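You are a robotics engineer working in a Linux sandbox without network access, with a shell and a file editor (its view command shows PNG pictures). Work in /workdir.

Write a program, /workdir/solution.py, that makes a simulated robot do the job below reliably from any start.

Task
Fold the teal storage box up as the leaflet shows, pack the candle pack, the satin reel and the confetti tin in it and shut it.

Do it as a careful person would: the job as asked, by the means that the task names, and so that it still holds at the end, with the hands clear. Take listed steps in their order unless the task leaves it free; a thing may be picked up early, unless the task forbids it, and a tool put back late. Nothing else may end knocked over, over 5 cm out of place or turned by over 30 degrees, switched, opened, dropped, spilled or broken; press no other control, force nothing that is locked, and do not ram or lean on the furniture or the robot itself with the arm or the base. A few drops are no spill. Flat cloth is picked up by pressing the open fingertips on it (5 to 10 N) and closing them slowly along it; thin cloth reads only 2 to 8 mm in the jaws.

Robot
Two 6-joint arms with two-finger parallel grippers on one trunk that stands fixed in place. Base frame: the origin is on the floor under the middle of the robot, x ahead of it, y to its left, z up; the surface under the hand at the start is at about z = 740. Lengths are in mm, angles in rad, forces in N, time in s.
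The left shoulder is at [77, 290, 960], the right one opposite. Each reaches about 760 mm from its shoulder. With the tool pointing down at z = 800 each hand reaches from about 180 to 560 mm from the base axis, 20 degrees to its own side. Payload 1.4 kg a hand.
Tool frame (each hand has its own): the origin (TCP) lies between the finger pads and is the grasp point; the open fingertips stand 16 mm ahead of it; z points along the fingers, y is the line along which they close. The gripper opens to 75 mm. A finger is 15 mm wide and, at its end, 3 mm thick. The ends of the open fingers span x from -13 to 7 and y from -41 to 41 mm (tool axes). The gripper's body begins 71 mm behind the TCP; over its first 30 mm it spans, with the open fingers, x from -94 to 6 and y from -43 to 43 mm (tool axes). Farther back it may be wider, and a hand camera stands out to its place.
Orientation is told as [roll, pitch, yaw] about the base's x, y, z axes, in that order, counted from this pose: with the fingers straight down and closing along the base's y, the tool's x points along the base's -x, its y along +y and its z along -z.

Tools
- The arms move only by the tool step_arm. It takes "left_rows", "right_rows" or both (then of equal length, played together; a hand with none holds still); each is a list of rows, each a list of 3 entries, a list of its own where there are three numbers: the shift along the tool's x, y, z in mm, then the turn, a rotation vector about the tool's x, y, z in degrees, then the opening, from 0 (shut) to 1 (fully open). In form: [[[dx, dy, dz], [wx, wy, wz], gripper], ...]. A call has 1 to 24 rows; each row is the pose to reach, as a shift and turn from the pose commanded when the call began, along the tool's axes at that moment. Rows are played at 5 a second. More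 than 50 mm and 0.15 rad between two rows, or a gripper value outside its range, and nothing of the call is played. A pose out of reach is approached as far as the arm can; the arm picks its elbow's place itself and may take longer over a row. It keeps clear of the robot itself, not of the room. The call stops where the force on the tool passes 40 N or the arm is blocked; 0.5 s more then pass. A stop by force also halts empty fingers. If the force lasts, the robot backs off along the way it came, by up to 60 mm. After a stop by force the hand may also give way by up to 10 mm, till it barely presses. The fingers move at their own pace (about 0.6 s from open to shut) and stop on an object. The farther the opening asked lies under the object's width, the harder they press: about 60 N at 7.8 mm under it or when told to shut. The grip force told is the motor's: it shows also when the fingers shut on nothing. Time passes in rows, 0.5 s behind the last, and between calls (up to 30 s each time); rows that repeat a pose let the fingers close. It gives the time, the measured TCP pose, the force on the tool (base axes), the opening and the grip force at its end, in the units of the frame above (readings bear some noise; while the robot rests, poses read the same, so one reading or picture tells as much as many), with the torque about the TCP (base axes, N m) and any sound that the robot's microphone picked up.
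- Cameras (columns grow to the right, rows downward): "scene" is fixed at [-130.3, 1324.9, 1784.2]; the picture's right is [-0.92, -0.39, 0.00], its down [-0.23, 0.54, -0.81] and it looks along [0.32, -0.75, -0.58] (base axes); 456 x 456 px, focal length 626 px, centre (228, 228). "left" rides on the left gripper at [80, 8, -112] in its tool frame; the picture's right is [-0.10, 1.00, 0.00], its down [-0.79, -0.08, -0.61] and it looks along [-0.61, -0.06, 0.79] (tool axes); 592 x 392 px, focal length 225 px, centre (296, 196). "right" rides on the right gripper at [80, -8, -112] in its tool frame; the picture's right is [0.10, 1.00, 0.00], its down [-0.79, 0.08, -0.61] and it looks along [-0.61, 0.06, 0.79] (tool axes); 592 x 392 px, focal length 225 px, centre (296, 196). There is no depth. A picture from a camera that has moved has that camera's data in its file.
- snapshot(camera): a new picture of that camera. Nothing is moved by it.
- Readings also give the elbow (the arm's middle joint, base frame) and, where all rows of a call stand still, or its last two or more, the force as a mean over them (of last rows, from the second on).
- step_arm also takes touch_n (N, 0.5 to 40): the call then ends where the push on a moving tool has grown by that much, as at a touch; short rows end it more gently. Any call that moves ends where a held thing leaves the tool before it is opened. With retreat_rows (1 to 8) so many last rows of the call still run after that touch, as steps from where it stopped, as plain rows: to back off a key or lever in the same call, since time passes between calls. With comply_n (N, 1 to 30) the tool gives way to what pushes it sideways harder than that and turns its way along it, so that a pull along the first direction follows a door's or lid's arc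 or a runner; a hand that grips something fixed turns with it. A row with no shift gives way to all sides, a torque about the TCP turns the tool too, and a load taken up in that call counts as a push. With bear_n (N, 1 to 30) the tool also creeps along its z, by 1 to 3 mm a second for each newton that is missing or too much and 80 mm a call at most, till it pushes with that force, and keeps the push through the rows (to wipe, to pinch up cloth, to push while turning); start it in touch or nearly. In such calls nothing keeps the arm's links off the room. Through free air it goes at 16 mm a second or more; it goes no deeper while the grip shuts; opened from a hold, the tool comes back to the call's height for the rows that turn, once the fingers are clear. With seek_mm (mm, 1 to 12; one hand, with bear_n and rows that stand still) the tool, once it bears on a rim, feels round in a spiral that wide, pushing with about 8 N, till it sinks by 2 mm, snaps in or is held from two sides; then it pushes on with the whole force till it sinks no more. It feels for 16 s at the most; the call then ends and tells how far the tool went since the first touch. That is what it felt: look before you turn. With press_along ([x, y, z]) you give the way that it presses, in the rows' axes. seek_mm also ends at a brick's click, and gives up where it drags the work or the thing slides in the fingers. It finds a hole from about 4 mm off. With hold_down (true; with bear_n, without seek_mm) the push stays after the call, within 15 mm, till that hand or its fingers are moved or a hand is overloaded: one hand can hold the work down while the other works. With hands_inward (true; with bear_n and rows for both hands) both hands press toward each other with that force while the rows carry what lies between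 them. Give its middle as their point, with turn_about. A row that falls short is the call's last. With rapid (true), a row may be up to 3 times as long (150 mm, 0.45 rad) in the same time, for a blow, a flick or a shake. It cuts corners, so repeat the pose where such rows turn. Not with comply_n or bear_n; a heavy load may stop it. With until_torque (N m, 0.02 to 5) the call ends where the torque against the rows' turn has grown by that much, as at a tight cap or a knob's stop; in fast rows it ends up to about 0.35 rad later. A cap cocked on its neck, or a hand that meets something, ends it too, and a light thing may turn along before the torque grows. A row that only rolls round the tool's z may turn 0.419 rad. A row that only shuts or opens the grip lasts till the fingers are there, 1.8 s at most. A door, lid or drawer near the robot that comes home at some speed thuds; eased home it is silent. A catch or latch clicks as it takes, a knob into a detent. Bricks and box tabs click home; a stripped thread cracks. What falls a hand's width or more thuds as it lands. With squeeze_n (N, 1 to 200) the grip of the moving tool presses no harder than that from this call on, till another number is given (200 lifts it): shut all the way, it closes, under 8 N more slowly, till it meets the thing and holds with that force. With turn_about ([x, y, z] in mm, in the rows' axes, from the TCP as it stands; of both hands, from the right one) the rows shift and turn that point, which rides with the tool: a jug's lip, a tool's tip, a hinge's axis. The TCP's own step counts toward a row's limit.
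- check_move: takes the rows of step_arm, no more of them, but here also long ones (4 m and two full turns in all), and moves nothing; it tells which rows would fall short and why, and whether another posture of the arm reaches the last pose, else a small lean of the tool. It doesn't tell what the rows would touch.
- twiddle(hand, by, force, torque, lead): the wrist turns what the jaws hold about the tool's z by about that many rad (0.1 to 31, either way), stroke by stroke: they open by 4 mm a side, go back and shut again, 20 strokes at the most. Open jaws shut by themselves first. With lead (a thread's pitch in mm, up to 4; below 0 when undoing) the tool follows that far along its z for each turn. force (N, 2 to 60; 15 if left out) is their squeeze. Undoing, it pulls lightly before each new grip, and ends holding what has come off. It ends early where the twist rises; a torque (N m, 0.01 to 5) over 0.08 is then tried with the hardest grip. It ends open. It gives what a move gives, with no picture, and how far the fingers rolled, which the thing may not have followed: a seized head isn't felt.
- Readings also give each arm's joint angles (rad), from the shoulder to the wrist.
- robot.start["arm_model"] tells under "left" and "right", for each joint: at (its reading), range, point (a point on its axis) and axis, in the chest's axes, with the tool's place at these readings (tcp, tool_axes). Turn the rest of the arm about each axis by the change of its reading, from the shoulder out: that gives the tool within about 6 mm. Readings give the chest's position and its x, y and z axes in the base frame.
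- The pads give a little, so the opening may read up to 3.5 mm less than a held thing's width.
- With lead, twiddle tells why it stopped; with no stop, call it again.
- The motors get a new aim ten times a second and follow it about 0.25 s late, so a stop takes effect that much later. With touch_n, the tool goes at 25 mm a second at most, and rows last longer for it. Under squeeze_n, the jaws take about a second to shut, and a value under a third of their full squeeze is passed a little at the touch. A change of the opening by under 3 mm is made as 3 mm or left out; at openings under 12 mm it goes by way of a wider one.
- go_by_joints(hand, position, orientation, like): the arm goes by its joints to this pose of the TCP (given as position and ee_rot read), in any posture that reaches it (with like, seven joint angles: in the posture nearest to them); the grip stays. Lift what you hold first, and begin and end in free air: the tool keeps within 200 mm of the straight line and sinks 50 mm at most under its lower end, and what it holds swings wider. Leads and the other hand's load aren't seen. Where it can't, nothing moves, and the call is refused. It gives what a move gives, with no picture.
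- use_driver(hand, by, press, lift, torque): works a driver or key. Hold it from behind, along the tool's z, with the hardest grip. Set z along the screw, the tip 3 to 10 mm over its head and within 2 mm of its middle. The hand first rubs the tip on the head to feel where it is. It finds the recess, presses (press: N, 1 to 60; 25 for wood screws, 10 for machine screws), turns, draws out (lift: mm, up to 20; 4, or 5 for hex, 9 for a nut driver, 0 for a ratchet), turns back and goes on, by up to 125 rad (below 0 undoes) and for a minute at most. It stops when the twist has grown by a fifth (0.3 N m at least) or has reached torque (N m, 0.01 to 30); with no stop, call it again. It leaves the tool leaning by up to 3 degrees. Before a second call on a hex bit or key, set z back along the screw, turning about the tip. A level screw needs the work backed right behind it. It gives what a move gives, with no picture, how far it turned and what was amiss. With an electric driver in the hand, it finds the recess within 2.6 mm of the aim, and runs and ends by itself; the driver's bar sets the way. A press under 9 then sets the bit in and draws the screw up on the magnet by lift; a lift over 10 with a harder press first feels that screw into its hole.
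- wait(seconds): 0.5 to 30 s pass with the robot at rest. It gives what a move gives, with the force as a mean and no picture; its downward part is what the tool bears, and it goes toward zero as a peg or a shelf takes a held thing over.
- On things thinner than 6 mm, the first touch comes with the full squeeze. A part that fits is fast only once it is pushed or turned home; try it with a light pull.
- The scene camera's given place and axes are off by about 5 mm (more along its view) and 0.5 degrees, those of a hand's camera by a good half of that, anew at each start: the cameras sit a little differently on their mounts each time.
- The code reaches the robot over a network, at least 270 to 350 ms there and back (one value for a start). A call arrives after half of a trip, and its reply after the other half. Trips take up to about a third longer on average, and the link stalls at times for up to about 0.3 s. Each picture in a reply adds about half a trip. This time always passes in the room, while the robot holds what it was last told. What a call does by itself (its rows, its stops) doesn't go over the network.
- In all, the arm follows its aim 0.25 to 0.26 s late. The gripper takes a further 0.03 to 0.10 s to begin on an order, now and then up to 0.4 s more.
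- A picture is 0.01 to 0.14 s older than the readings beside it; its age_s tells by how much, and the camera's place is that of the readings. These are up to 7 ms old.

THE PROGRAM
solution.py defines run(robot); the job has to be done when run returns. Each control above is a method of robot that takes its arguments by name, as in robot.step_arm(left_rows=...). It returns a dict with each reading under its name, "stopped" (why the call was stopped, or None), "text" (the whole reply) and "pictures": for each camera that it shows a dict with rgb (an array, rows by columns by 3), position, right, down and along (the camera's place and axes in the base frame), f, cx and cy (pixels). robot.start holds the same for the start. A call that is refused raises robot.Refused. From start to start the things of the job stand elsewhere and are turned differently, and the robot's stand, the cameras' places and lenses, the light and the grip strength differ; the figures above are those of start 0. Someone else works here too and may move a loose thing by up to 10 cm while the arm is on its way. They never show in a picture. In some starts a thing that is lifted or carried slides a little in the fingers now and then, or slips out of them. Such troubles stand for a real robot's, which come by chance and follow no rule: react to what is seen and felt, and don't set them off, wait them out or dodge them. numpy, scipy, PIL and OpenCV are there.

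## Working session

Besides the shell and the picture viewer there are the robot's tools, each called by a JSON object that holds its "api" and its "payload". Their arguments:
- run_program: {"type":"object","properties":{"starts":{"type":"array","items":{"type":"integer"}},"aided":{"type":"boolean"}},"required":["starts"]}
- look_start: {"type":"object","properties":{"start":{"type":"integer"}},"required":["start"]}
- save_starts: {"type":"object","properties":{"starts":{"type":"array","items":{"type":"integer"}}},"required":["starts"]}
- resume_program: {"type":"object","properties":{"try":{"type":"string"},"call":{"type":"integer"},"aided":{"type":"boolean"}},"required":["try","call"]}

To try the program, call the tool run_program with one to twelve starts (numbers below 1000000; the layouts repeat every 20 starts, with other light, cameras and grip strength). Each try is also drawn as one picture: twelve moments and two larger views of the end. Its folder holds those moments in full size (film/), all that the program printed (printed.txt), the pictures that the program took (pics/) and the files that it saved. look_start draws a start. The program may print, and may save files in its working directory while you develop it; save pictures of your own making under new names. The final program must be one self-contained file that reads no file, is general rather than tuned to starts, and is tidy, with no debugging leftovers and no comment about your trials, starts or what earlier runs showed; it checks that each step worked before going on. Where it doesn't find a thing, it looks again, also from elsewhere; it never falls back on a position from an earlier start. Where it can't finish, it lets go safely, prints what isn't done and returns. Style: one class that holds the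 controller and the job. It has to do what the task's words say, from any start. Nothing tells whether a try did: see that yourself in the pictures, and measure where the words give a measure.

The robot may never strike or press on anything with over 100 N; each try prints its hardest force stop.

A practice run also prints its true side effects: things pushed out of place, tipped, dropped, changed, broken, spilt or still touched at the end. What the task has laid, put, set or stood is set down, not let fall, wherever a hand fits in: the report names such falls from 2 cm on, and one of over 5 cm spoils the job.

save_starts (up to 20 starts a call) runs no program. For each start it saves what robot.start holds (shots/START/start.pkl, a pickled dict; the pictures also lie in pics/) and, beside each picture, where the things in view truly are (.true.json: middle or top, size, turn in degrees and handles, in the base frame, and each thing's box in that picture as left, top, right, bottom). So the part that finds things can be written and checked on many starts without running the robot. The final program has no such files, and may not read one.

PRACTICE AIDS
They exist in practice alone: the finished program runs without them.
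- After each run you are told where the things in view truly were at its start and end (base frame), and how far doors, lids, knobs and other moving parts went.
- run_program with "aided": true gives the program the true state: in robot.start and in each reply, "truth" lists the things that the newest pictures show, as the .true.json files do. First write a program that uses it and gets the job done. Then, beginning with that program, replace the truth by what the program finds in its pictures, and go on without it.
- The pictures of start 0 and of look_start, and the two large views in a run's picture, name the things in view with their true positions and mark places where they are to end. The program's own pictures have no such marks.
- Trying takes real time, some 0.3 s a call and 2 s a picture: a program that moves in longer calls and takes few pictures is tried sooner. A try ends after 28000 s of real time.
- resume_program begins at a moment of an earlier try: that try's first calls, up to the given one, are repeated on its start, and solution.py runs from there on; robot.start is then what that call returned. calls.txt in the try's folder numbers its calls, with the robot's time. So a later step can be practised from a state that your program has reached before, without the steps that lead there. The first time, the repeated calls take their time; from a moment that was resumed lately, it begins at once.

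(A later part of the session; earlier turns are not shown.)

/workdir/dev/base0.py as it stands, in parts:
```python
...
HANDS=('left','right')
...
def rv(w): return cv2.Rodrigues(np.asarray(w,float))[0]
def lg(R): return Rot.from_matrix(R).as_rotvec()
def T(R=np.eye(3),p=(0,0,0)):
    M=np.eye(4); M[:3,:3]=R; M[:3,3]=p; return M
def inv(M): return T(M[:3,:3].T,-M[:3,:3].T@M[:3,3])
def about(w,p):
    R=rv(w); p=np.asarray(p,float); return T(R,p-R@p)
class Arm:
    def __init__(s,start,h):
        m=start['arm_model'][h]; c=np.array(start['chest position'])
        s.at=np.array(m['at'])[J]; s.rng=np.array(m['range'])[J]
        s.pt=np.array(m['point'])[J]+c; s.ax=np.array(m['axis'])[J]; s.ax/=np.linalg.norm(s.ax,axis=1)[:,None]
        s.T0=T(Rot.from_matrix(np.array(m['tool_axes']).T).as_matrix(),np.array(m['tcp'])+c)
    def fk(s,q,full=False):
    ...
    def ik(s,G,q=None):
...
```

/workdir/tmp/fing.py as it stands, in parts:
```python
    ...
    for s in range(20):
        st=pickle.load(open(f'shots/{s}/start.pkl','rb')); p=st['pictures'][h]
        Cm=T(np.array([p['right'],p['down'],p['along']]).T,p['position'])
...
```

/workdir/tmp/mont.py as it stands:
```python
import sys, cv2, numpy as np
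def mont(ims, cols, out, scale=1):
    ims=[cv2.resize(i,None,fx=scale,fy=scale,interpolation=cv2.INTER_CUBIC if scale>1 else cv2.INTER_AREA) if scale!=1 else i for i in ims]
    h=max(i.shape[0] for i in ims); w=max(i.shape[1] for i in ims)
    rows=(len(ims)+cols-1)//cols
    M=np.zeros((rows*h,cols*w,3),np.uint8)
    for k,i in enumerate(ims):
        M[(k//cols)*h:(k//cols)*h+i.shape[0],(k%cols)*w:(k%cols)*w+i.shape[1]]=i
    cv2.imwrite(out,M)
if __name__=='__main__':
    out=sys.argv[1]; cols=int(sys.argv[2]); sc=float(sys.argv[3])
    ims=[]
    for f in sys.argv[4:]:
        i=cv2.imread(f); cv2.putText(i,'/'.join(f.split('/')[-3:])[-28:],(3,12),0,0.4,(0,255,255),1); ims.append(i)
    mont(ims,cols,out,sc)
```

View /workdir/tmp/a.png

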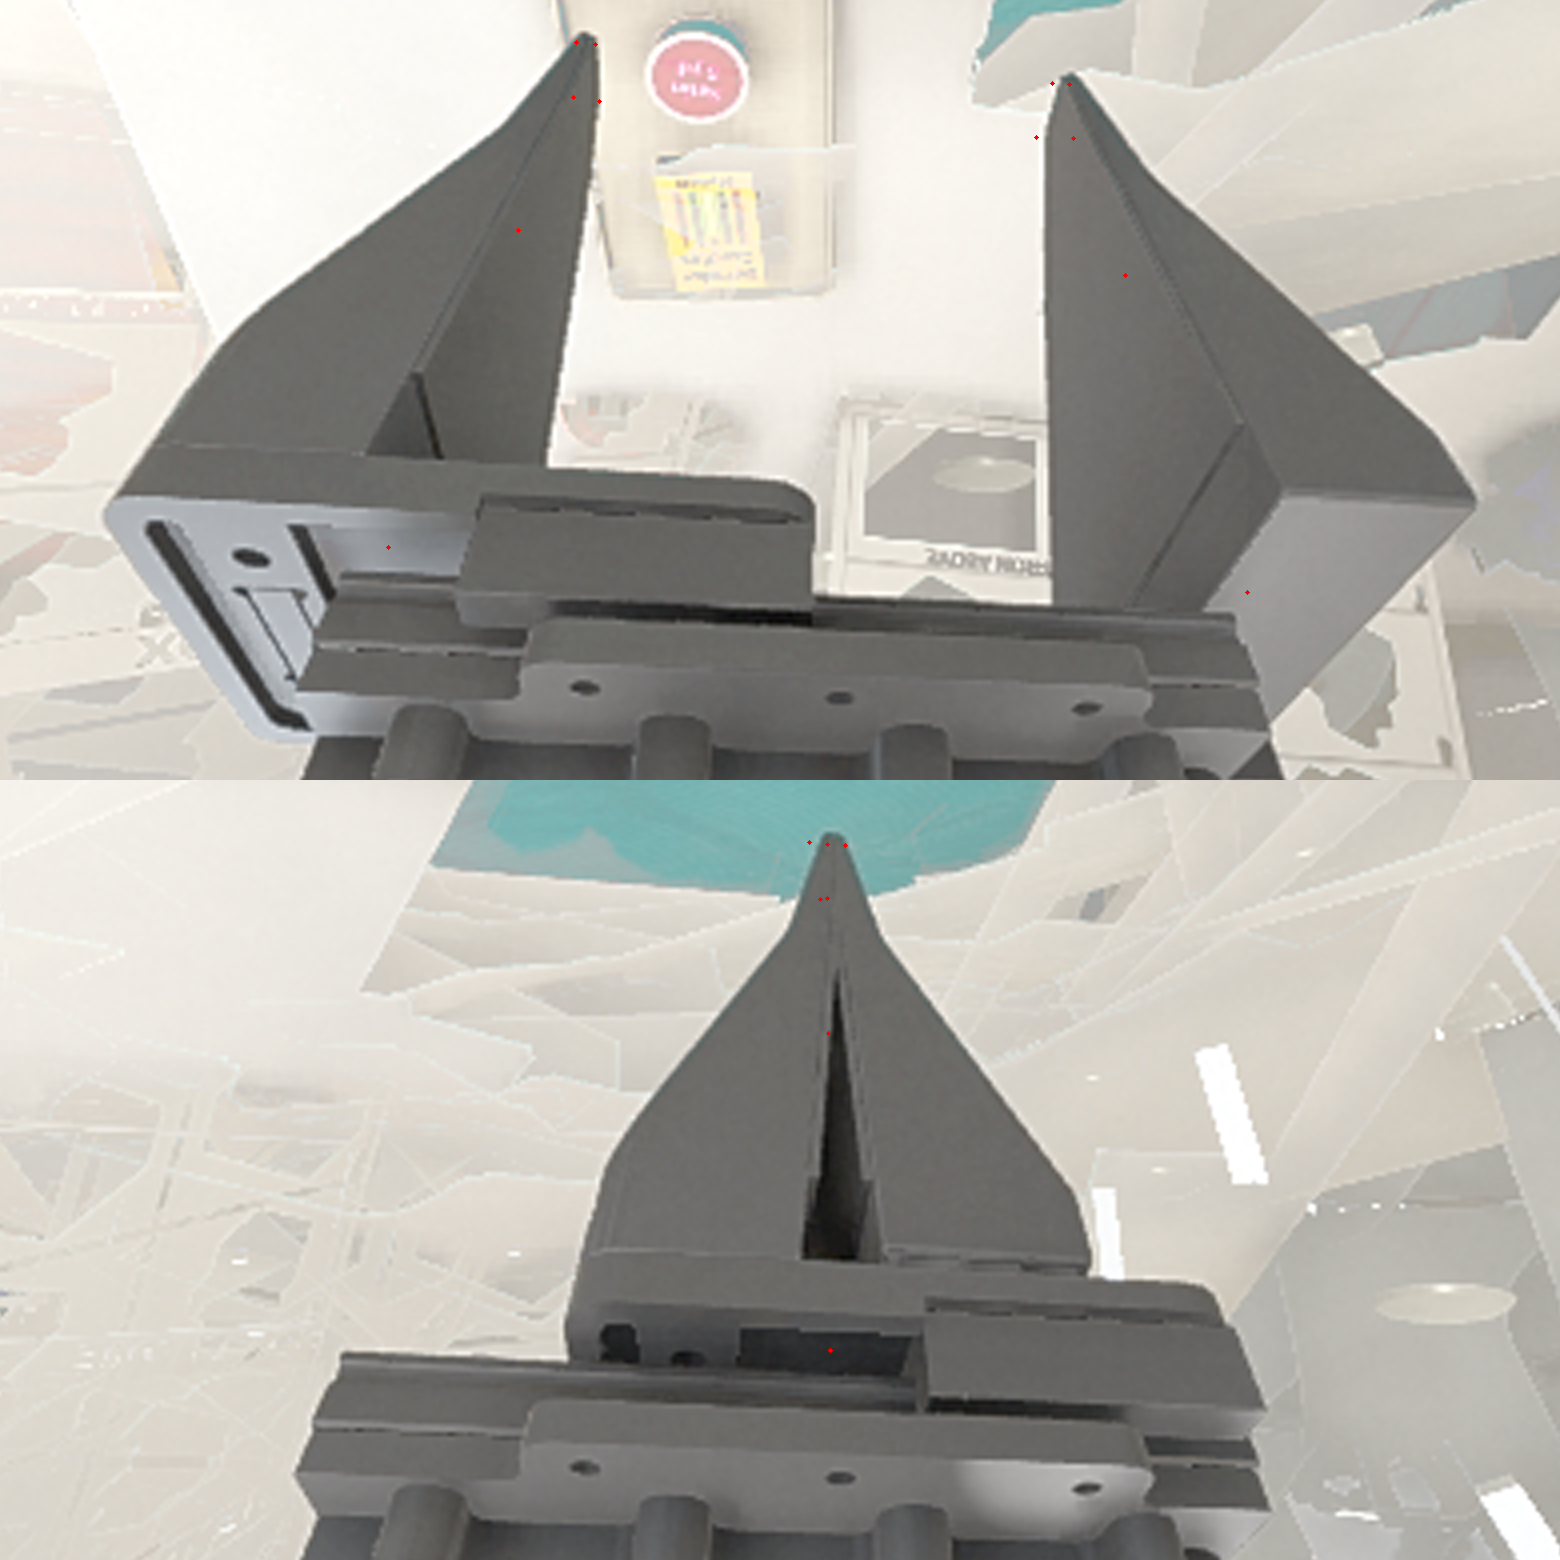

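```bash
cd /workdir; python3 - <<'E'
import numpy as np
np.set_printoptions(precision=1,suppress=True)
M=np.array([[0.0975,-0.787,-0.6092,80.03],[0.9952,0.0772,0.0597,-7.8],[0,-0.6121,0.7908,-112.2]])
def bp(x,y,ax,val):
    d=M[:,:3]@np.array([((x-6)/4+90-296)/224.7,((y+8)/4+150-196)/224.7,1]); return M[:,3]+d*(val-M[ax,3])/d[ax]
for p in [(822,836),(844,836),(785,937),(883,940),(620,1145),(1075,1195),(583,1255),(1092,1255),(835,975),(805,1255),(865,1255),(340,1355),(1230,1330)]: print('shut',bp(p[0],p[1]-780,0,6.5))
for p in [(598,50),(600,110),(575,290),(547,465)]: print('hyp',bp(*p,1,-37.5))
for p in [(1057,85),(1045,150),(1050,400),(1055,600)]: print('hyp',bp(*p,1,37.5))
E
```

```text
shut [ 6.5 -1.9 14.8]
shut [ 6.5  1.7 15.4]
shut [  6.5  -6.8 -13.3]
shut [  6.5   6.8 -12.2]
shut [  6.5 -22.2 -51.2]
shut [  6.5  24.8 -53.9]
shut [  6.5 -23.2 -64.1]
shut [  6.5  25.  -61. ]
shut [  6.5   0.1 -20.7]
shut [  6.5  -2.9 -62.8]
shut [  6.5   2.7 -62.4]
shut [  6.5 -40.4 -74.5]
shut [  6.5  36.2 -68.1]
hyp [  5.2 -37.5  13. ]
hyp [ -5.3 -37.5  11.5]
hyp [-22.8 -37.5 -12.7]
hyp [-35.9 -37.5 -35.1]
hyp [ 4.6 37.5 15.2]
hyp [-6.3 37.5 11.7]
hyp [-29.7  37.5 -22.6]
hyp [-45.4  37.5 -46.3]
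```

```bash
cd /workdir; cat > dev/model0.py <<'E'
from base0 import *
from scipy.ndimage import map_coordinates
CARD=2.8
def arc(cx,cy,r,a0,a1,n=4): return [(cx+r*np.cos(a),cy+r*np.sin(a)) for a in np.radians(np.linspace(a0,a1,n+1))]
def mir(P): return [(-x,y) for x,y in P[::-1]]
def sym(P): return P+mir(P)
def panels():
    P={'base':(None,None,None,sym([(93.5,-56.5),(93.5,56.5)])),
       'front':('base',(0,-1),56.5,sym(arc(0,-117,11,90,0)+[(90,-117),(90,-56.5)])),
       'back':('base',(0,1),56.5,sym([(90,56.5),(90,117.5)])),
       'lid':('back',(0,1),117.5,sym([(82,117.5),(82,228)])),
       'tuck':('lid',(0,1),228,sym([(79,228)]+arc(59,264,20,0,90)))}
    S={'fear':('front',90,[(90,-115.5),(119,-114),(145,-100),(145,-63),(141,-59.5),(90,-59.5)]),
       'bear':('back',90,[(90,59.5),(141,59.5),(145,63),(145,100),(119,114),(90,115.5)]),
       'outer':('base',93.5,[(93.5,-58),(154.5,-58),(154.5,58),(93.5,58)]),
       'top':('outer',154.5,[(154.5,-55),(161.3,-55),(161.3,55),(154.5,55)]),
       'inner':('top',161.3,[(161.3,-55),(223,-51),(223,51),(161.3,55)]),
       'wing':('lid',82,[(82,120),(92,122),(105,129),(118,141),(129,155),(137,169),(137,204),(82,223)])}
    for s,f in(('R',1),('L',-1)):
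        for n,(p,d,poly) in S.items(): P[n+s]=(p+s if p in S else p,(f,0),d,poly if f>0 else mir(poly))
    return P
class Model:
    def __init__(s):
        s.P=panels(); s.names=list(s.P); s.ix={n:i for i,n in enumerate(s.names)}
        s.lab=np.full((900,1000),-1,np.int8)
        for i,n in enumerate(s.names): cv2.fillPoly(s.lab,[np.round((np.array(s.P[n][3])+(250,140))*32).astype('i4')],i,shift=4)
        loops=[(i,s.P[n][3]) for i,n in enumerate(s.names)]
        for a in(-1,1):
            for b in(-1,1):
                x,y=a*87.5,b*30; loops.append((0,[(x-2.5,y-11.5),(x-2.5,y+11.5),(x+2.5,y+11.5),(x+2.5,y-11.5)]))
        pts=[];s.seg=[]
        for k,(i,poly) in enumerate(loops):
            for a,b in zip(poly,poly[1:]+poly[:1]):
                a=np.array(a,float);b=np.array(b,float);L=np.linalg.norm(b-a)
                if L<1: continue
                t=(b-a)/L; n=np.array([t[1],-t[0]]); m=max(1,int(L/4)); s.seg.append((s.names[i],a,b))
                for f in (np.arange(m)+.5)/m:
                    p=a+f*(b-a)
                    if k>=len(s.names) or s.label(p+0.8*n)<0: pts.append([*p,*n,i,len(s.seg)-1,f])
        pts=np.array(pts); s.pt=pts[:,:2]; s.nr=pts[:,2:4]; s.own=pts[:,4].astype(int); s.sid=pts[:,5].astype(int); s.fr=pts[:,6]
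    def label(s,p):
        c=np.clip(np.round((p[...,0]+250)*2),0,999).astype(int); r=np.clip(np.round((p[...,1]+140)*2),0,899).astype(int); return s.lab[r,c]
    def frames(s,ang):
        F=[]
        for n in s.names:
            p,d,o,_=s.P[n]
            F.append(T(p=(0,0,CARD/2)) if p is None else F[s.ix[p]]@about(np.array([d[1],-d[0],0])*np.radians(ang.get(n,0)),(d[0]*o,d[1]*o,0)))
        return np.array(F)
    def edges(s,F,eye):
        R=F[s.own,:3,:3]; X=np.einsum('nij,nj->ni',R[:,:,:2],s.pt)+F[s.own,:3,3]; N=np.einsum('nij,nj->ni',R[:,:,:2],s.nr); Z=R[:,:,2]
        view=eye-X; cosv=(view*Z).sum(1)/np.linalg.norm(view,axis=1)
        X=X+Z*np.sign(cosv)[:,None]*CARD/2; ok=np.abs(cosv)>0.12
        for i,f in enumerate(F):
            e=(eye-f[:3,3])@f[:3,:3]; x=(X-f[:3,3])@f[:3,:3]
            cross=(x[:,2]*e[2]<0)&(s.own!=i)
            hit=e+(x-e)*(e[2]/(e[2]-x[:,2]+1e-9))[:,None]
            ok&=~(cross&(s.label(hit)==i))
        return X,N,np.cross(Z,N),ok
MOUNT={h:T(Rot.from_matrix([[-.0975*k,-.787,-.6093],[.9952,-.0772*k,-.0597*k],[0,-.6122,.7907]]).as_matrix(),(80.05,7.83*k,-112.2)) for h,k in(('left',1),('right',-1))}
def finger_parts(gap,m=0):
    out=[]
    sec=[(16+m,-5,1.8),(-13,-24,6.8),(-52,-50,24),(-66,-62,25)]
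    for k in(-1,1):
        for a,b in zip(sec,sec[1:]):
            out.append(np.array([(x,k*y,z) for z,x0,t in(a,b) for x in(x0-m,6.5+m) for y in(gap/2-m,gap/2+t+m)]))
    out.append(np.array([(x,y,z) for x in(-94,6.5) for y in(-43,43) for z in(-61,-80)]))
    return out
def proj(pic,Xc): return Xc[...,:2]/np.maximum(Xc[...,2:],1e-3)*pic['f']+(pic['cx']-.5,pic['cy']-.5)
def tf(M,X): return X@M[:3,:3].T+M[:3,3]
def campose(p): return T(Rot.from_matrix(np.array([p['right'],p['down'],p['along']]).T).as_matrix(),p['position'])
def handmask(pic,h,gap,m=2.5):
    M=np.zeros(pic['rgb'].shape[:2],'u1'); M[315:,130:465]=1
    for P in finger_parts(gap,m): cv2.fillConvexPoly(M,cv2.convexHull(proj(pic,tf(inv(MOUNT[h]),P)).round().astype('i4')),1)
    return M
def teal(pic):
    f=cv2.GaussianBlur(pic['rgb'].astype('f4'),(0,0),0.7)
    t=np.minimum((f[...,1]+f[...,2])/2,f[...,1]*1.04)-f[...,0]
    return t,t/(f[...,1]+12)
def search(t,rat,mask,uv,n,W):
    d=np.arange(-W-2,W+2.01,0.5); xy=uv[:,None]+n[:,None]*d[None,:,None]; xy=xy.astype('f4')
    g=lambda im,b:cv2.remap(im,xy[...,0],xy[...,1],cv2.INTER_LINEAR,borderValue=b)
    v=g(t,0); r=g(rat,0); bad=g(mask.astype('f4'),1)>0
    step=(v[:,2:-6]-v[:,6:-2]); rel=(v[:,1:-7]-np.minimum(v[:,7:-1],v[:,6:-2]))/np.maximum(v[:,1:-7],15)
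    ok=(r[:,:-8]>0.22)&~bad[:,:-8]&~bad[:,8:]&(rel>0.35)
    ok[:,1:-1]&=(step[:,1:-1]>=step[:,2:])&(step[:,1:-1]>=step[:,:-2]); ok[:,[0,-1]]=False
    dd=d[4:-4]; sc=np.where(ok,np.minimum(rel,0.7)*np.exp(-.5*(dd/(0.8*W))**2),0)
    k=np.clip(sc.argmax(1),1,len(dd)-2); i=np.arange(len(uv))
    a,b,c=step[i,k-1],step[i,k],step[i,k+1]
    return dd[k]+0.25*np.clip((a-c)/(a-2*b+c-1e-6),-1,1),sc[i,k]>0
def pnp(m,pic,mask,Cb,ang={},Ws=(30,20,12,8,5,3,3,2,2)):
    """Cb: camera in the box frame"""
    t,rat=teal(pic); F=m.frames(ang); V=inv(Cb); tot=np.zeros(6)
    for W in Ws:
        X,N,Tn,ok=m.edges(F,inv(V)[:3,3]); Xc=tf(V,X); uv=proj(pic,Xc)
        ok&=(Xc[:,2]>30)&(np.abs(uv-(pic['cx'],pic['cy']))<(pic['cx'],pic['cy'])).all(1)
        idx=np.flatnonzero(ok); Xc=Xc[idx];uv=uv[idx]
        tt=proj(pic,tf(V,X[idx]+Tn[idx]))-uv; n=tt[:,::-1]*(1,-1); n/=np.linalg.norm(n,axis=1)[:,None]
        pm=((proj(pic,tf(V,X[idx]+N[idx]))-uv)*n).sum(1); n*=np.sign(pm)[:,None]
        d,g=search(t,rat,mask,uv,n,W)
        G=np.c_[n,-(n*Xc[:,:2]).sum(1)/Xc[:,2]]*pic['f']/Xc[:,2:]
        A=np.c_[G,np.cross(Xc,G)][g]; b=d[g]; x=np.zeros(6)
        Pm=np.diag(1/np.array([15,15,15,.08,.08,.08])**2)*W
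        for it in range(6):
            w=1/(1+((b-A@x)/(0.25*W))**2)**2
            H=(A.T*w)@A+Pm; x=np.linalg.solve(H,(A.T*w)@b-Pm@tot)
        tot+=x; V=T(rv(x[3:]),x[:3])@V
    return inv(V),dict(idx=idx[g],res=b-A@x,pm=np.abs(pm[g]),uv=uv,g=g,H=H,n=len(idx))
def truebox(tr):
    t=[t for t in tr if t['name']=='teal storage box'][0]
    return T(rv([0,0,np.radians(t['yaw'])]),(*t['centre'][:2],740))
E
cat > tmp/pnp1.py <<'E'
import sys; sys.path[:0]=['tmp','dev']
from model0 import *
from mont import mont
np.set_printoptions(precision=1,suppress=True,linewidth=200)
m=Model(); out=[]; RES=[]; ims=[]
for s in(2,3):
    st,log=pickle.load(open(f'runs/004_start{s}/log.pkl','rb')); B=truebox(st['truth'])
    for k,l in enumerate(log[:-4]):
        h=l['cam'];p=l['pic'];r=l['read']
        mask=handmask(p,h,r[h+'_finger_gap']); C0=campose(p)
        try: Cb,I=pnp(m,p,mask,inv(B)@C0)
        except Exception as e: print('fail',e); continue
        Tt=B@Cb@inv(MOUNT[h]); Tr=C0@inv(MOUNT[h]); good=(np.abs(I['res'])<0.8).sum()
        if s==2 and k%3==0: print(h,k,I['n'],good,'%.2f'%np.median(np.abs(I['res'])),Tt[:3,3]-Tr[:3,3],np.degrees(lg(Tr[:3,:3].T@Tt[:3,:3])))
        if good>0.45*I['n'] or good>170: out.append(dict(s=s,k=k,h=h,Cb=Cb,B=B,read=r,C0=C0,H=I['H'],cmd=l['cmd'][h])); RES.append(np.c_[I['idx'],I['res']/I['pm'],I['pm']])
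pickle.dump(out,open('tmp/pnp1.pkl','wb')); print(len(out))
R=np.vstack(RES); i=R[:,0].astype(int)
for k,(n,a,b) in enumerate(m.seg):
    e=m.sid[i]==k
    if e.sum()>20 and np.linalg.norm(a-b)>4.5:
        w=np.minimum(R[e,2],1.5); f=m.fr[i[e]]; A=np.c_[np.ones(len(f)),f-.5]; x=np.linalg.solve((A.T*w*w)@A+np.diag([0,0.3]),(A.T*w*w)@R[e,1])
        if abs(x[0])+abs(x[1])/2>0.45: print(n,a,b,e.sum(),'%.1f %.1f'%(x[0]-x[1]/2,x[0]+x[1]/2))
# mosaic
S=4;u=np.arange(-5,235,1/S); v=np.arange(295,-125,-1/S);U,V=np.meshgrid(u,v);acc=0;ws=1e-9
logs={s:pickle.load(open(f'runs/004_start{s}/log.pkl','rb'))[1] for s in(2,3)}
for o in out:
  p=logs[o['s']][o['k']]['pic']; mask=handmask(p,o['h'],o['read'][o['h']+'_finger_gap'],4)
  for sg in(1,-1):
    Xc=tf(inv(o['Cb']).astype('f4'),np.stack([U*sg,V,U*0+CARD],-1).astype('f4')); uv=proj(p,Xc).astype('f4')
    w=(cv2.remap(mask,uv[...,0],uv[...,1],0,borderValue=1)==0)*(100/np.maximum(Xc[...,2],30))**6*(o['Cb'][2,3]/100)**4*(Xc[...,2]>30)
    acc=acc+cv2.remap(p['rgb'],uv[...,0],uv[...,1],cv2.INTER_CUBIC)*w[...,None]; ws=ws+w
im=np.clip(acc/ws[...,None]*1.4,0,255).astype('u1')[...,::-1].copy()
for q in m.pt: cv2.circle(im,(int(round((q[0]+5)*S)),int(round((295-q[1])*S))),1,(0,0,255),-1)
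cv2.imwrite('tmp/a.png',im)
E
time python3 tmp/pnp1.py
```

```text
left 0 567 276 0.36 [-4.4  6.6  2.7] [ 1.5  1.7 -3.4]
left 3 565 301 0.30 [-2.6  3.7 -2.6] [ 2.4  1.  -3.7]
left 6 484 251 0.43 [-0.3  6.7  5.3] [ 3.1  0.5 -3.7]
left 9 539 272 0.27 [-3.   8.8 -1.7] [ 2.6 -1.1 -3.7]
left 12 469 255 0.34 [-5.5  5.7 -0.8] [ 2.4  0.  -3.6]
left 15 490 231 0.30 [-0.9  6.3  2.7] [ 2.9 -1.  -3.9]
left 18 444 186 0.22 [-3.7  6.3  2.4] [ 0.7  2.8 -3.4]
left 21 428 184 0.30 [0.5 4.4 5. ] [ 0.7  2.6 -3.2]
left 24 542 252 0.42 [-4.3  8.3 -3.1] [ 1.8  1.3 -3.6]
right 27 567 263 0.30 [ 2.4 -8.7 -0.8] [-1.   1.8  0.1]
right 30 504 245 0.26 [  6.7 -13.1  -8. ] [ 0.7  1.8 -0.3]
right 33 558 327 0.23 [ 1.5 -9.5 -2.7] [-0.8  0.6  1. ]
right 36 472 215 0.33 [ 2.  -7.5 -4.8] [-1.7 -0.2  0.6]
right 39 524 258 0.21 [  4.4 -11.6  -8.6] [-1.5  1.5 -0.3]
right 42 459 251 0.36 [  7.3 -12.4  -9.3] [ 1.   2.2 -1.3]
right 45 515 232 0.32 [  6.7 -13.1  -6.9] [ 0.6  2.4 -0.1]
right 48 488 243 0.25 [ 5.3 -9.  -4. ] [-0.6  2.1  0.2]
right 51 565 312 0.28 [-1.1 -7.8 -3.4] [-1.4  0.3  0.8]
104
front [-90.  -56.5] [ -90. -117.] 29 0.9 0.9
lid [ 82.  117.5] [ 82. 228.] 35 1.2 0.9
lid [-82. 228.] [-82.  117.5] 75 0.4 1.9
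tuck [ 79. 264.] [ 77.5 271.7] 62 -0.5 -0.5
tuck [ 77.5 271.7] [ 73.1 278.1] 62 -1.0 -1.0
tuck [ 73.1 278.1] [ 66.7 282.5] 66 -1.0 -1.0
tuck [ 66.7 282.5] [ 59. 284.] 68 -0.7 -0.7
tuck [ 59. 284.] [-59. 284.] 1985 -0.3 0.5
tuck [-66.7 282.5] [-73.1 278.1] 69 -1.1 -1.1
tuck [-73.1 278.1] [-77.5 271.7] 67 -1.1 -1.1
tuck [-77.5 271.7] [-79. 264.] 68 -1.1 -1.1
tuck [-79. 264.] [-79. 228.] 600 -0.9 -0.6
fearR [  90.  -115.5] [ 119. -114.] 400 0.4 -0.5
fearR [145. -63.] [141.  -59.5] 66 -0.6 -0.6
fearR [141.  -59.5] [ 90.  -59.5] 439 -0.7 -0.5
bearR [90.  59.5] [141.   59.5] 184 -0.8 -0.8
bearR [141.   59.5] [145.  63.] 50 -1.0 -1.0
bearR [145. 100.] [119. 114.] 590 -0.1 0.5
bearR [119. 114.] [ 90.  115.5] 618 0.2 0.9
outerR [ 93.5 -58. ] [154.5 -58. ] 706 -0.7 0.1
outerR [154.5 -58. ] [154.5  58. ] 60 1.6 1.4
outerR [154.5  58. ] [93.5 58. ] 477 0.3 -0.8
topR [154.5 -55. ] [161.3 -55. ] 37 -1.0 -1.0
topR [161.3  55. ] [154.5  55. ] 60 -0.7 -0.7
innerR [161.3 -55. ] [223. -51.] 658 -0.9 -0.2
innerR [223.  51.] [161.3  55. ] 936 -0.2 -1.2
wingR [ 82. 120.] [ 92. 122.] 59 -0.2 -1.3
wingR [ 92. 122.] [105. 129.] 272 -0.5 -0.2
wingR [118. 141.] [129. 155.] 361 -0.4 -0.7
wingR [129. 155.] [137. 169.] 346 -0.7 -0.5
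wingR [137. 169.] [137. 204.] 608 -0.8 -0.7
fearL [-90.  -59.5] [-141.   -59.5] 380 -0.5 -0.5
fearL [-141.   -59.5] [-145.  -63.] 73 -0.8 -0.8
fearL [-145.  -63.] [-145. -100.] 653 -0.5 -0.3
fearL [-145. -100.] [-119. -114.] 456 -0.5 -0.2
bearL [-90.  115.5] [-119.  114.] 485 1.0 0.7
bearL [-119.  114.] [-145.  100.] 469 0.8 0.1
bearL [-145.  100.] [-145.   63.] 537 -0.2 -0.5
bearL [-145.   63.] [-141.    59.5] 31 -0.9 -0.9
bearL [-141.    59.5] [-90.   59.5] 64 -0.3 -0.8
outerL [-93.5  58. ] [-154.5   58. ] 318 -0.8 0.5
outerL [-154.5   58. ] [-154.5  -58. ] 75 2.0 2.3
outerL [-154.5  -58. ] [-93.5 -58. ] 513 -0.2 -0.6
topL [-161.3  -55. ] [-154.5  -55. ] 51 -0.6 -0.6
innerL [-161.3   55. ] [-223.   51.] 817 -0.7 0.1
innerL [-223.  -51.] [-161.3  -55. ] 672 -0.7 -1.0
wingL [-137.  204.] [-137.  169.] 493 -0.6 -0.7
wingL [-137.  169.] [-129.  155.] 234 -0.6 -0.8
wingL [-129.  155.] [-118.  141.] 239 -0.9 -0.6
wingL [-118.  141.] [-105.  129.] 261 -0.6 -0.8
wingL [-105.  129.] [-92. 122.] 193 -0.8 -1.3
wingL [-92. 122.] [-82. 120.] 39 -1.6 -1.2
base [-90.  -18.5] [-85.  -18.5] 46 -0.8 -0.8
base [-90.   18.5] [-90.   41.5] 221 -0.3 -0.5
base [ 85.  -18.5] [ 90.  -18.5] 77 -0.7 -0.7
base [85.  18.5] [85.  41.5] 418 0.4 0.5
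base [90.  41.5] [90.  18.5] 419 -0.5 -0.5
real	0m43.585s
user	0m45.909s
sys	0m3.013s
```

View /workdir/tmp/a.png

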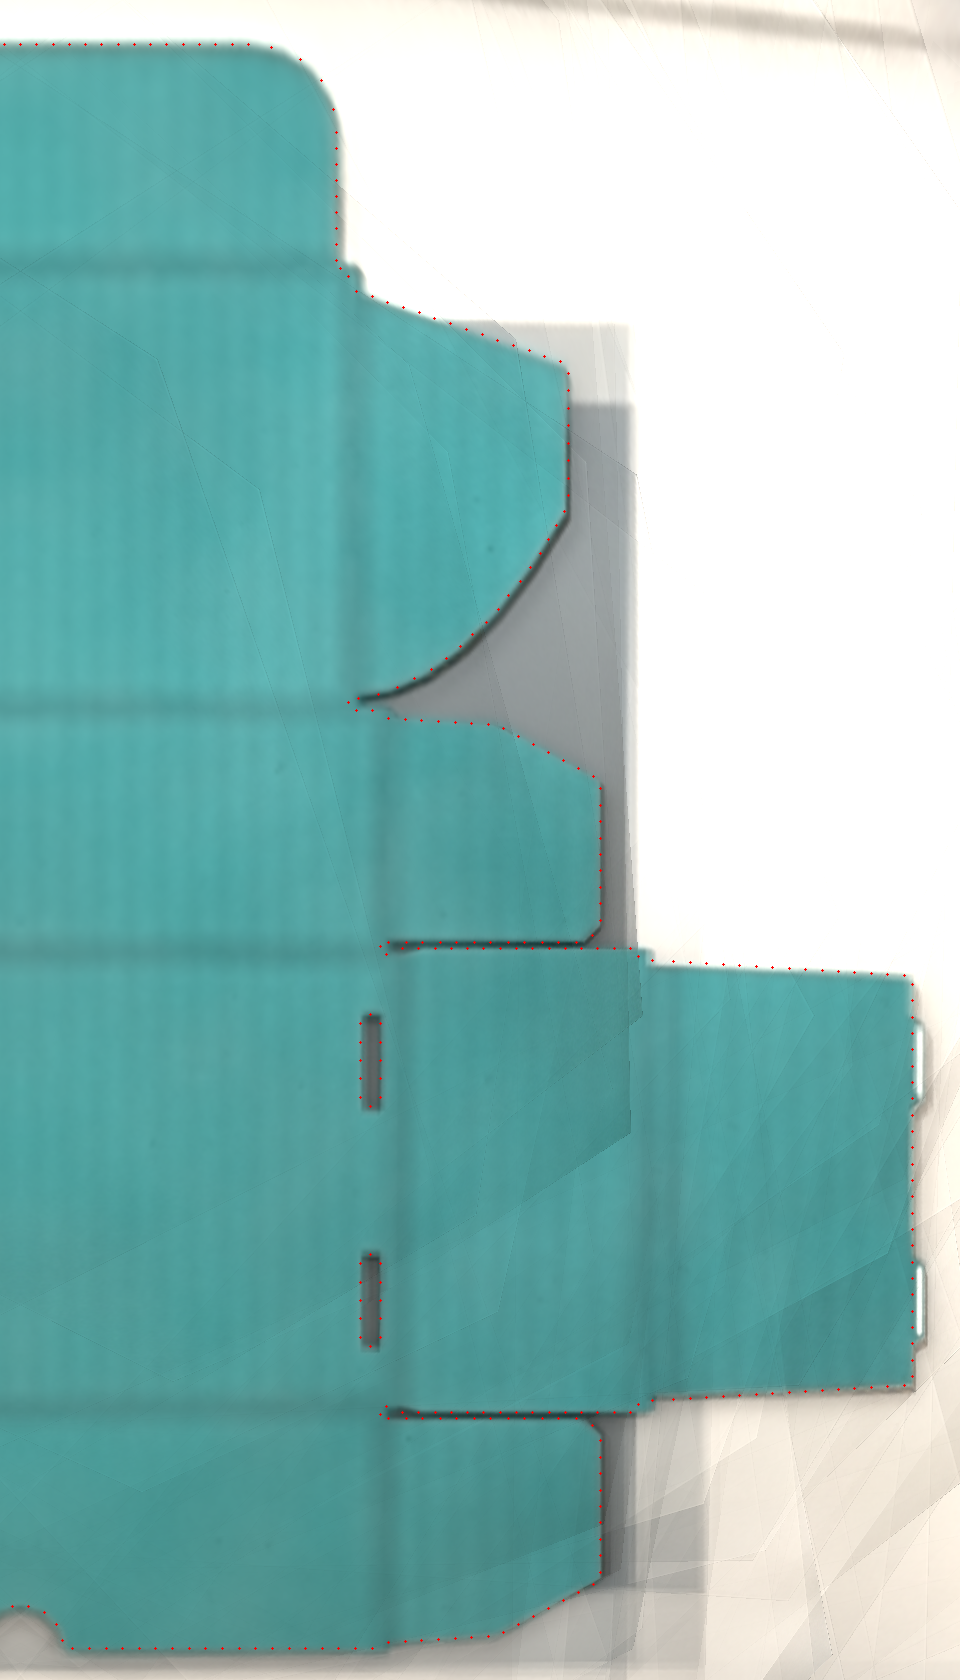

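```bash
cd /workdir; cat > tmp/kin1.py <<'E'
import sys; sys.path[:0]=['tmp','dev']
from model0 import *
np.set_printoptions(precision=1,suppress=True,linewidth=200)
out=pickle.load(open('tmp/pnp1.pkl','rb'))
def sk(v): return np.array([[0,-v[2],v[1]],[v[2],0,-v[0]],[-v[1],v[0],0]])
import matplotlib; matplotlib.use('Agg'); import matplotlib.pyplot as plt
fig,ax=plt.subplots(4,6,figsize=(18,11)); row=0
for s in(2,3):
  st=pickle.load(open(f'shots/{s}/start.pkl','rb'))
  for h in HANDS:
    a=Arm(st,h); D=[]
    for o in out:
        if o['s']!=s or o['h']!=h: continue
        q=np.array(o['read'][h+'_joint angles'])[J]; M,Jm,P,A=a.fk(q,True)
        Tt=o['B']@o['Cb']@inv(MOUNT[h]); Tr=o['C0']@inv(MOUNT[h])
        e=np.r_[Tt[:3,3]-Tr[:3,3],lg(Tt[:3,:3]@Tr[:3,:3].T)]
        com=[(1,(P[1]+P[2])/2,1.3),(2,(P[2]+P[3])/2,0.9),(3,P[4],0.45),(4,P[5],0.35),(5,tf(M,np.array([-40,0,-90.])),0.6)]
        tau=np.array([sum(m*9.81e-3*np.cross(c-P[i],[0,0,-1])@A[i] for j,c,m in com if j>=i) for i in range(6)])
        R=M[:3,:3]; qc,_=a.ik(o['cmd'],q)
        F=dict(off=Jm*1e-3,mount=np.block([[R,np.zeros((3,3))],[np.zeros((3,3)),R*1e-3]]),base=np.block([[np.eye(3),-sk(M[:3,3]-o['B'][:3,3])*1e-3],[np.zeros((3,3)),np.eye(3)*1e-3]]),
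               sag=(Jm*tau*1e-3)[:,1:5],bl=(Jm*np.tanh(tau/0.1)*1e-3)[:,3:5],
               len=np.vstack([np.array([(P[2]-P[1])/264,(P[3]-P[2])/252]).T,np.zeros((3,2))]))
        w=np.r_[o['read'][h+'_contact_force'],np.array(o['read'][h+'_torque'])*1000]; tj=Jm.T@w/1000
        F['fr']=Jm*tj*1e-3
        D.append((e,F,np.linalg.solve(Jm,e),tau,q))
    W=np.array([1,1,1,150,150,150.]); pri=dict(off=[60]*6,mount=[3,3,3,6,6,6],base=[1,1,1,3,3,8],sag=[30]*4,bl=[20]*2,len=[3,3],fr=[30]*6)
    for keys in(['off','mount','base'],['off','mount','base','sag'],['off','mount','base','sag','bl'],['off','mount','base','sag','bl','len'],['off','mount','base','sag','bl','fr']):
        A=np.vstack([np.hstack([d[1][k] for k in keys])*W[:,None] for d in D]); b=np.concatenate([d[0]*W for d in D]); p=np.concatenate([pri[k] for k in keys])
        x=np.linalg.solve(A.T@A+np.diag(.3/p**2.),A.T@b); r=(b-A@x).reshape(-1,6)
        print(s,h,keys[3:],'rms',r.std(0),'off',x[:6],'mnt',x[6:9],'base',x[12:15],x[18:])
    for j in range(6):
        ax[row,j].plot([d[3][j] if j else d[4][j] for d in D],[d[2][j]*1000 for d in D],'.')
    row+=1
plt.tight_layout();plt.savefig('tmp/a.png',dpi=70)
E
python3 tmp/kin1.py
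```

```text
Traceback (most recent call last):
  File "/workdir/tmp/kin1.py", line 6, in <module>
    import matplotlib; matplotlib.use('Agg'); import matplotlib.pyplot as plt
    ^^^^^^^^^^^^^^^^^
ModuleNotFoundError: No module named 'matplotlib'
```

View /workdir/tmp/a.png

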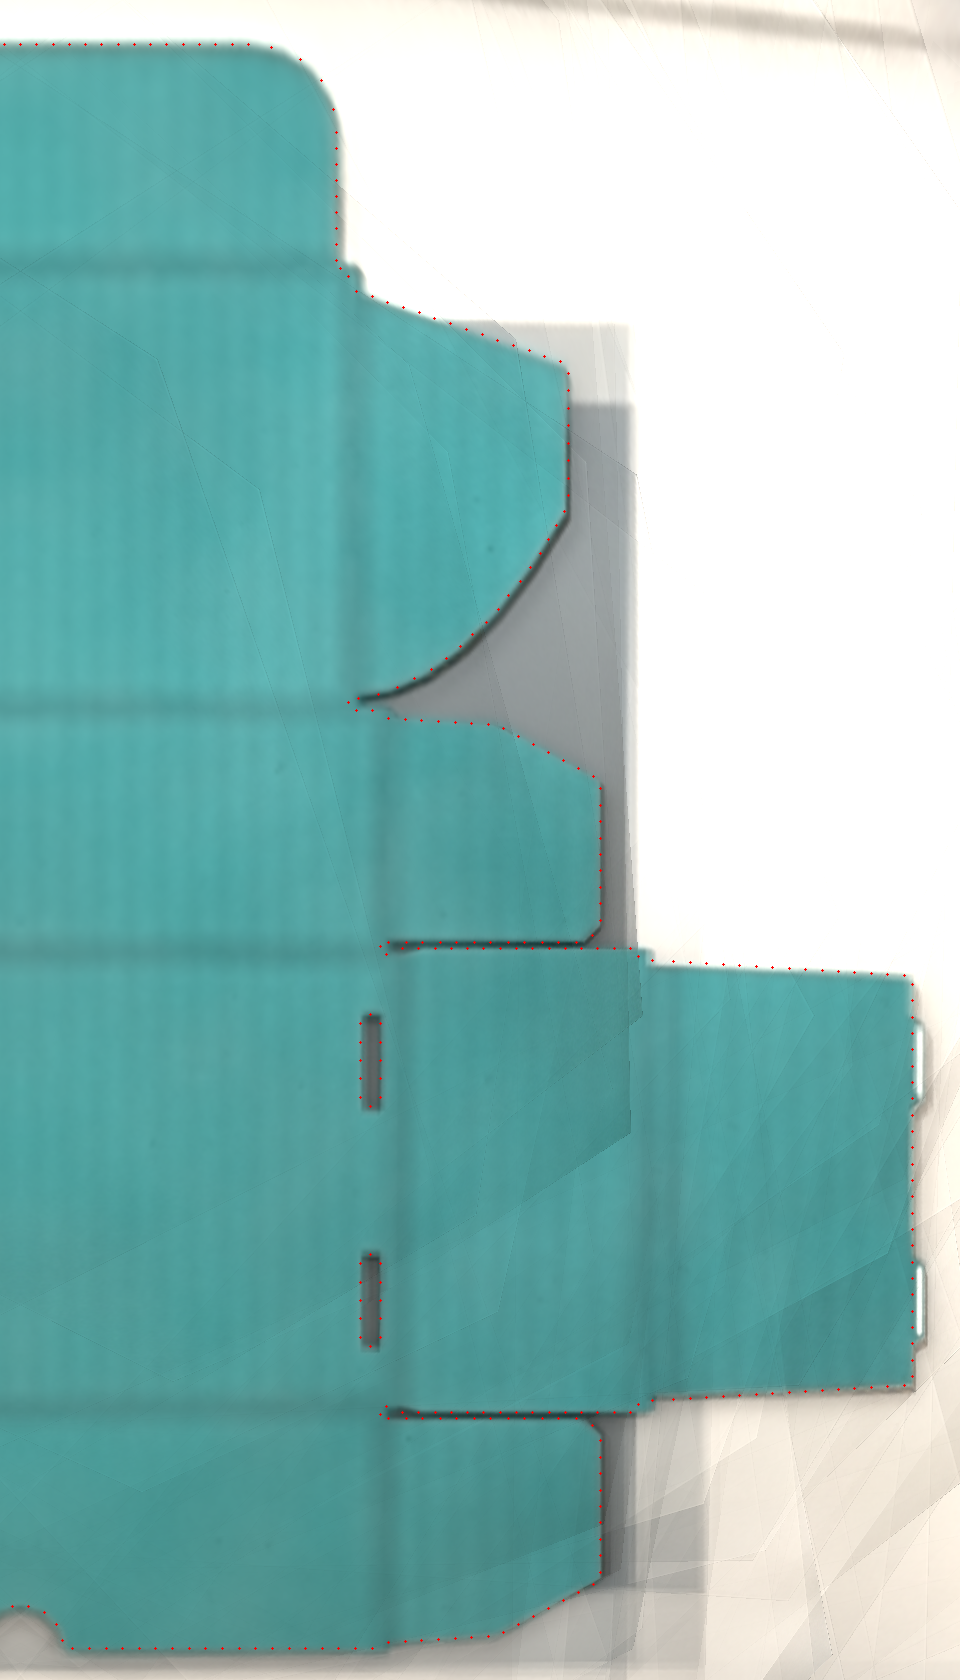

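```bash
cd /workdir; sed -i -e '/matplotlib/d' -e 's/^fig,ax.*/row=0/' -e '/^plt\./d' -e '/for j in range(6):/d' -e '/ax\[row/d' tmp/kin1.py; python3 tmp/kin1.py; python3 -c "import mujoco" ; pip list 2>/dev/null | head -30
```

```text
2 left [] rms [1.2 1.1 1.1 0.6 0.6 0.8] off [-36.9   6.5   2.7  17.7 -54.6  53.4] mnt [ 0.9  2.9 -3.3] base [ 4.6 -0.4 -0.2] []
2 left ['sag'] rms [1.1 1.1 1.1 0.6 0.5 0.7] off [-36.2   2.5  -4.4  16.8 -52.1  53.9] mnt [ 1.1  3.  -2.6] base [ 2.8  0.3 -1.5] [  0.2   0.6   8.  -20.5]
2 left ['sag', 'bl'] rms [0.9 1.1 1.1 0.6 0.4 0.7] off [-35.5   5.   -6.3  15.7 -50.6  53.7] mnt [ 1.2  2.9 -2.7] base [ 2.6  0.4 -1.5] [ -0.1   1.    0.4 -29.9   4.6   1.6]
2 left ['sag', 'bl', 'len'] rms [0.9 1.1 1.  0.6 0.4 0.7] off [-35.2  -3.2  -7.8  13.  -50.2  54.9] mnt [ 1.2  2.9 -1.9] base [1.2 0.9 0.5] [  0.5   2.7   0.6 -30.    4.9   0.9  -0.2   2.6]
2 left ['sag', 'bl', 'fr'] rms [0.9 0.9 1.  0.6 0.4 0.7] off [-34.6   4.4  -7.4  16.1 -49.9  53.2] mnt [ 1.3  3.  -2.5] base [ 2.1  0.5 -1.7] [ -0.1   1.    1.2 -30.9   4.3   2.   -3.5   2.9  -1.9   1.9  19.8   3.3]
2 right [] rms [1.1 1.1 0.9 0.6 0.4 0.5] off [-28.5   4.4  12.7  20.6 -30.4  -9.1] mnt [-2.7 -0.  -0.4] base [ 1.   0.7 -0.4] []
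2 right ['sag'] rms [1.1 1.  0.9 0.5 0.4 0.5] off [-28.5 -10.5  19.7  19.8 -30.   -9.2] mnt [-2.8  0.2  0.5] base [ 1.5  1.3 -0.8] [ 1.1 -1.5  9.5 13. ]
2 right ['sag', 'bl'] rms [1.1 1.  0.9 0.5 0.4 0.5] off [-28.5 -10.6  19.6  22.7 -29.9  -9.1] mnt [-2.7  0.2  0.5] base [ 1.5  1.3 -0.8] [ 1.1 -1.4  9.6  4.2 -3.   1.8]
2 right ['sag', 'bl', 'len'] rms [1.1 0.9 0.8 0.5 0.4 0.5] off [-28.6 -11.7  14.   11.3 -30.3  -8.8] mnt [-2.6  0.3  1.4] base [ 0.5 -0.  -0.4] [1.  0.4 8.7 3.8 8.6 1.7 1.5 1.5]
2 right ['sag', 'bl', 'fr'] rms [0.9 1.1 0.8 0.5 0.3 0.5] off [-28.6 -10.5  10.6  22.4 -29.2 -10.5] mnt [-2.5  0.2  0.7] base [ 1.4  1.2 -0.8] [ 1.1  0.1 10.3 -8.4 -2.4  4.   2.   1.8 -2.2  1.1 -0.7  3.8]
3 left [] rms [1.1 0.9 1.  0.6 0.7 0.7] off [ 21.9   3.4   5.1 -80.7  17.3  22.2] mnt [-2.6  2.8 -5.9] base [-13.4   4.6   2.3] []
3 left ['sag'] rms [0.9 1.  1.  0.5 0.7 0.8] off [ 20.  -13.8   9.1 -77.4  14.7  21.1] mnt [-2.8  2.7 -5.2] base [-11.6   3.9   2.3] [ 1.8 -0.3  9.1 19. ]
3 left ['sag', 'bl'] rms [0.9 1.  1.  0.5 0.6 0.8] off [ 20.4 -12.4   8.3 -78.1  15.7  21.1] mnt [-2.6  2.7 -5.3] base [-11.7   3.9   2.3] [ 1.6 -0.1  4.8  3.7  2.6  3.4]
3 left ['sag', 'bl', 'len'] rms [0.8 1.  1.1 0.5 0.6 0.8] off [ 20.9 -11.7   5.7 -76.4  15.8  21.2] mnt [-2.9  2.7 -7. ] base [-10.5   3.4   1.4] [ 1.6 -0.4  7.4  2.2  2.7  3.1 -2.2 -1.6]
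3 left ['sag', 'bl', 'fr'] rms [0.9 0.9 0.9 0.5 0.6 0.8] off [ 19.7 -13.1   9.9 -74.4  15.   19.8] mnt [-2.7  2.8 -5.4] base [-11.6   3.8   2. ] [ 1.8 -1.1  6.2  8.1  2.3  3.3  4.1  6.7 -1.7  0.1  2.2  7. ]
3 right [] rms [1.1 1.  0.8 0.5 0.2 0.5] off [-16.8  12.6   0.1  31.1   1.1 -88.1] mnt [-1.5  3.8  4.3] base [ 2.2  2.3 -1.4] []
3 right ['sag'] rms [1.  1.  0.8 0.4 0.2 0.5] off [-16.8   2.2   9.   30.8   1.5 -88.7] mnt [-1.4  3.9  5.2] base [ 2.2  2.4 -1.7] [ 0.8 -2.3  8.   7.2]
3 right ['sag', 'bl'] rms [1.  1.  0.8 0.4 0.2 0.5] off [-16.8   2.2   8.7  40.6   1.5 -88.6] mnt [-1.4  3.9  5.2] base [ 2.2  2.4 -1.7] [  0.8  -2.2   8.3   8.7 -10.   -0.3]
3 right ['sag', 'bl', 'len'] rms [1.1 0.9 0.7 0.3 0.2 0.5] off [-16.8  -3.    2.7  32.    1.2 -88.4] mnt [-1.3  4.   6.3] base [ 1.1  0.7 -1. ] [ 1.  -0.   7.5  7.9 -1.  -0.3  1.5  2.2]
3 right ['sag', 'bl', 'fr'] rms [0.8 1.  0.6 0.3 0.2 0.5] off [-16.3   2.7  -1.9  40.4   2.2 -91. ] mnt [-1.3  3.8  4.8] base [ 2.2  2.5 -1.8] [ 0.9 -0.6  8.6  7.3 -9.   0.3  3.9  1.7 -2.6  2.  -7.8  6.4]
```

```bash
cd /workdir; sed -i -e 's/base=\[1,1,1,3,3,8\]/base=[15,15,15,10,10,8]/' -e 's/mount=\[3,3,3,6,6,6\]/mount=[10,10,10,6,6,6]/' -e "s/'mnt',x\[6:9\],'base',x\[12:15\]/'mnt',x[6:12],'base',x[12:18]/" -e "s/,\['off','mount','base','sag','bl'\],/,/" tmp/kin1.py; python3 tmp/kin1.py
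```

```text
2 left [] rms [1.2 1.1 1.1 0.4 0.7 0.7] off [ -7.5  18.3   2.4  17.3 -54.   54.9] mnt [ 1.   3.  -3.9 -2.6 -6.4 -0.6] base [ 11.    9.    3.3  -1.3 -26.4  -1.1] []
2 left ['sag'] rms [1.  1.  1.1 0.5 0.6 0.7] off [ -7.9   8.3  -0.9  18.  -53.9  54.7] mnt [ 1.   3.1 -2.9 -2.9 -6.3 -0.6] base [  9.7   9.4   1.8   0.3 -22.3  -1.1] [ 0.6  0.2  9.  -5.9]
2 left ['sag', 'bl', 'len'] rms [0.9 1.1 0.9 0.5 0.5 0.7] off [ -6.8   8.5  -6.   11.1 -52.2  56.1] mnt [ 1.3  2.9 -1.2 -2.4 -5.8 -0.6] base [  8.   10.2   6.9  -1.1 -23.5  -1.2] [  0.8   2.9   3.  -10.    4.5   1.1  -0.1   3.2]
2 left ['sag', 'bl', 'fr'] rms [0.9 0.9 1.  0.6 0.4 0.7] off [ -8.4   7.   -4.1  17.8 -51.4  54.1] mnt [ 1.2  3.1 -2.9 -2.8 -5.2 -0.6] base [  7.9   9.1   0.1   0.3 -16.5  -1. ] [  0.3   0.4   2.4 -22.9   4.    2.3  -2.4   3.   -1.7   1.5  16.9   2.3]
2 right [] rms [1.1 1.1 0.9 0.6 0.5 0.5] off [-13.9   9.2  12.4  21.3 -31.1  -7.7] mnt [-2.7 -0.  -0.9  3.5 -1.3 -0.1] base [  9.   -3.3   1.9   1.6 -13.4   1.3] []
2 right ['sag'] rms [1.  1.  0.8 0.4 0.4 0.5] off [-12.6  -8.4  23.6  22.6 -30.7  -7. ] mnt [-2.8  0.2 -0.3  3.6 -1.8 -0.1] base [ 11.4  -1.2   3.6   8.7 -17.8   1.4] [ 1.5 -1.6  8.8 21.8]
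2 right ['sag', 'bl', 'len'] rms [1.1 0.9 0.8 0.4 0.4 0.5] off [-12.9  -2.5  15.3  12.4 -31.3  -7.1] mnt [-2.7  0.2  1.1  3.6 -1.9 -0.1] base [  9.9  -3.2   5.3   9.2 -18.8   1.4] [ 1.1  0.2  8.7 12.2  8.4  1.9  1.6  1.3]
2 right ['sag', 'bl', 'fr'] rms [0.9 1.  0.8 0.4 0.4 0.5] off [-13.9  -9.3  14.7  23.7 -29.9  -8.5] mnt [-2.6  0.3 -0.1  3.1 -1.6 -0.1] base [ 10.5  -1.2   2.9   8.1 -16.    1.3] [ 1.5 -0.2  9.7 -1.2 -0.9  4.1  1.8  1.7 -2.   1.  -0.3  3.6]
3 left [] rms [1.1 0.9 1.  0.6 0.7 0.7] off [  5.3   0.1   2.1 -80.4  16.6  23. ] mnt [-2.7  2.6 -5.   0.5 -1.2 -0.3] base [-17.7   0.    1.2  -2.4  -3.8   0.6] []
3 left ['sag'] rms [0.9 0.9 1.  0.6 0.6 0.7] off [  4.7  -7.6   0.7 -79.5  15.7  22.6] mnt [-2.7  2.7 -3.9  0.2 -1.5 -0.3] base [-17.8   0.1   1.3  -1.9  -3.6   0.6] [ 0.8 -0.   9.1  4.1]
3 left ['sag', 'bl', 'len'] rms [0.8 0.9 1.  0.6 0.5 0.7] off [  5.9  -8.9  -4.6 -84.7  17.2  24.1] mnt [-2.5  2.5 -3.2  0.4 -0.8 -0.3] base [-18.8   0.7   5.2  -3.   -4.3   0.5] [ 1.   2.4  5.3 -5.   3.6  2.  -1.1  2.3]
3 left ['sag', 'bl', 'fr'] rms [0.9 0.8 0.9 0.6 0.5 0.7] off [  3.1  -6.6  -0.3 -76.2  16.8  21.4] mnt [-2.6  2.8 -3.8  1.3 -1.1 -0.3] base [-18.5  -0.5   0.8  -2.5  -3.7   0.7] [ 0.8 -0.8  5.7 -5.4  3.   2.6  3.3  8.7 -3.5  3.1  1.3  7.1]
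3 right [] rms [1.1 1.  0.8 0.5 0.3 0.5] off [ -0.   13.3   1.1  32.7  -0.1 -86.7] mnt [-1.5  3.8  3.8  1.  -0.4 -0.9] base [ 11.2  -2.3  -0.9  -4.8 -16.3   1.7] []
3 right ['sag'] rms [1.  1.  0.7 0.3 0.3 0.5] off [  0.9 -11.7  16.8  36.9   0.5 -86.3] mnt [-1.6  4.   3.8  1.3 -0.1 -0.9] base [ 12.8  -0.9  -3.2  -1.2 -17.6   1.8] [ 1.7 -2.8  6.7  9.9]
3 right ['sag', 'bl', 'len'] rms [1.1 0.8 0.7 0.3 0.3 0.5] off [  0.8  -4.3   7.8  36.6   0.1 -86.3] mnt [-1.5  4.   5.2  1.3 -0.2 -0.9] base [ 11.4  -2.8  -0.9   0.3 -19.2   1.8] [ 1.3 -1.   7.3  9.9 -1.3  0.1  1.6  1.3]
3 right ['sag', 'bl', 'fr'] rms [0.8 1.  0.5 0.3 0.2 0.5] off [ -0.8 -14.6   7.1  46.1   1.4 -88.7] mnt [-1.5  3.9  3.3  1.  -0.2 -0.9] base [ 11.6  -0.2  -4.6  -1.3 -15.2   1.6] [ 1.8 -1.2  7.3  5.8 -7.9  0.7  3.8  1.6 -2.4  1.7 -5.6  6.1]
```

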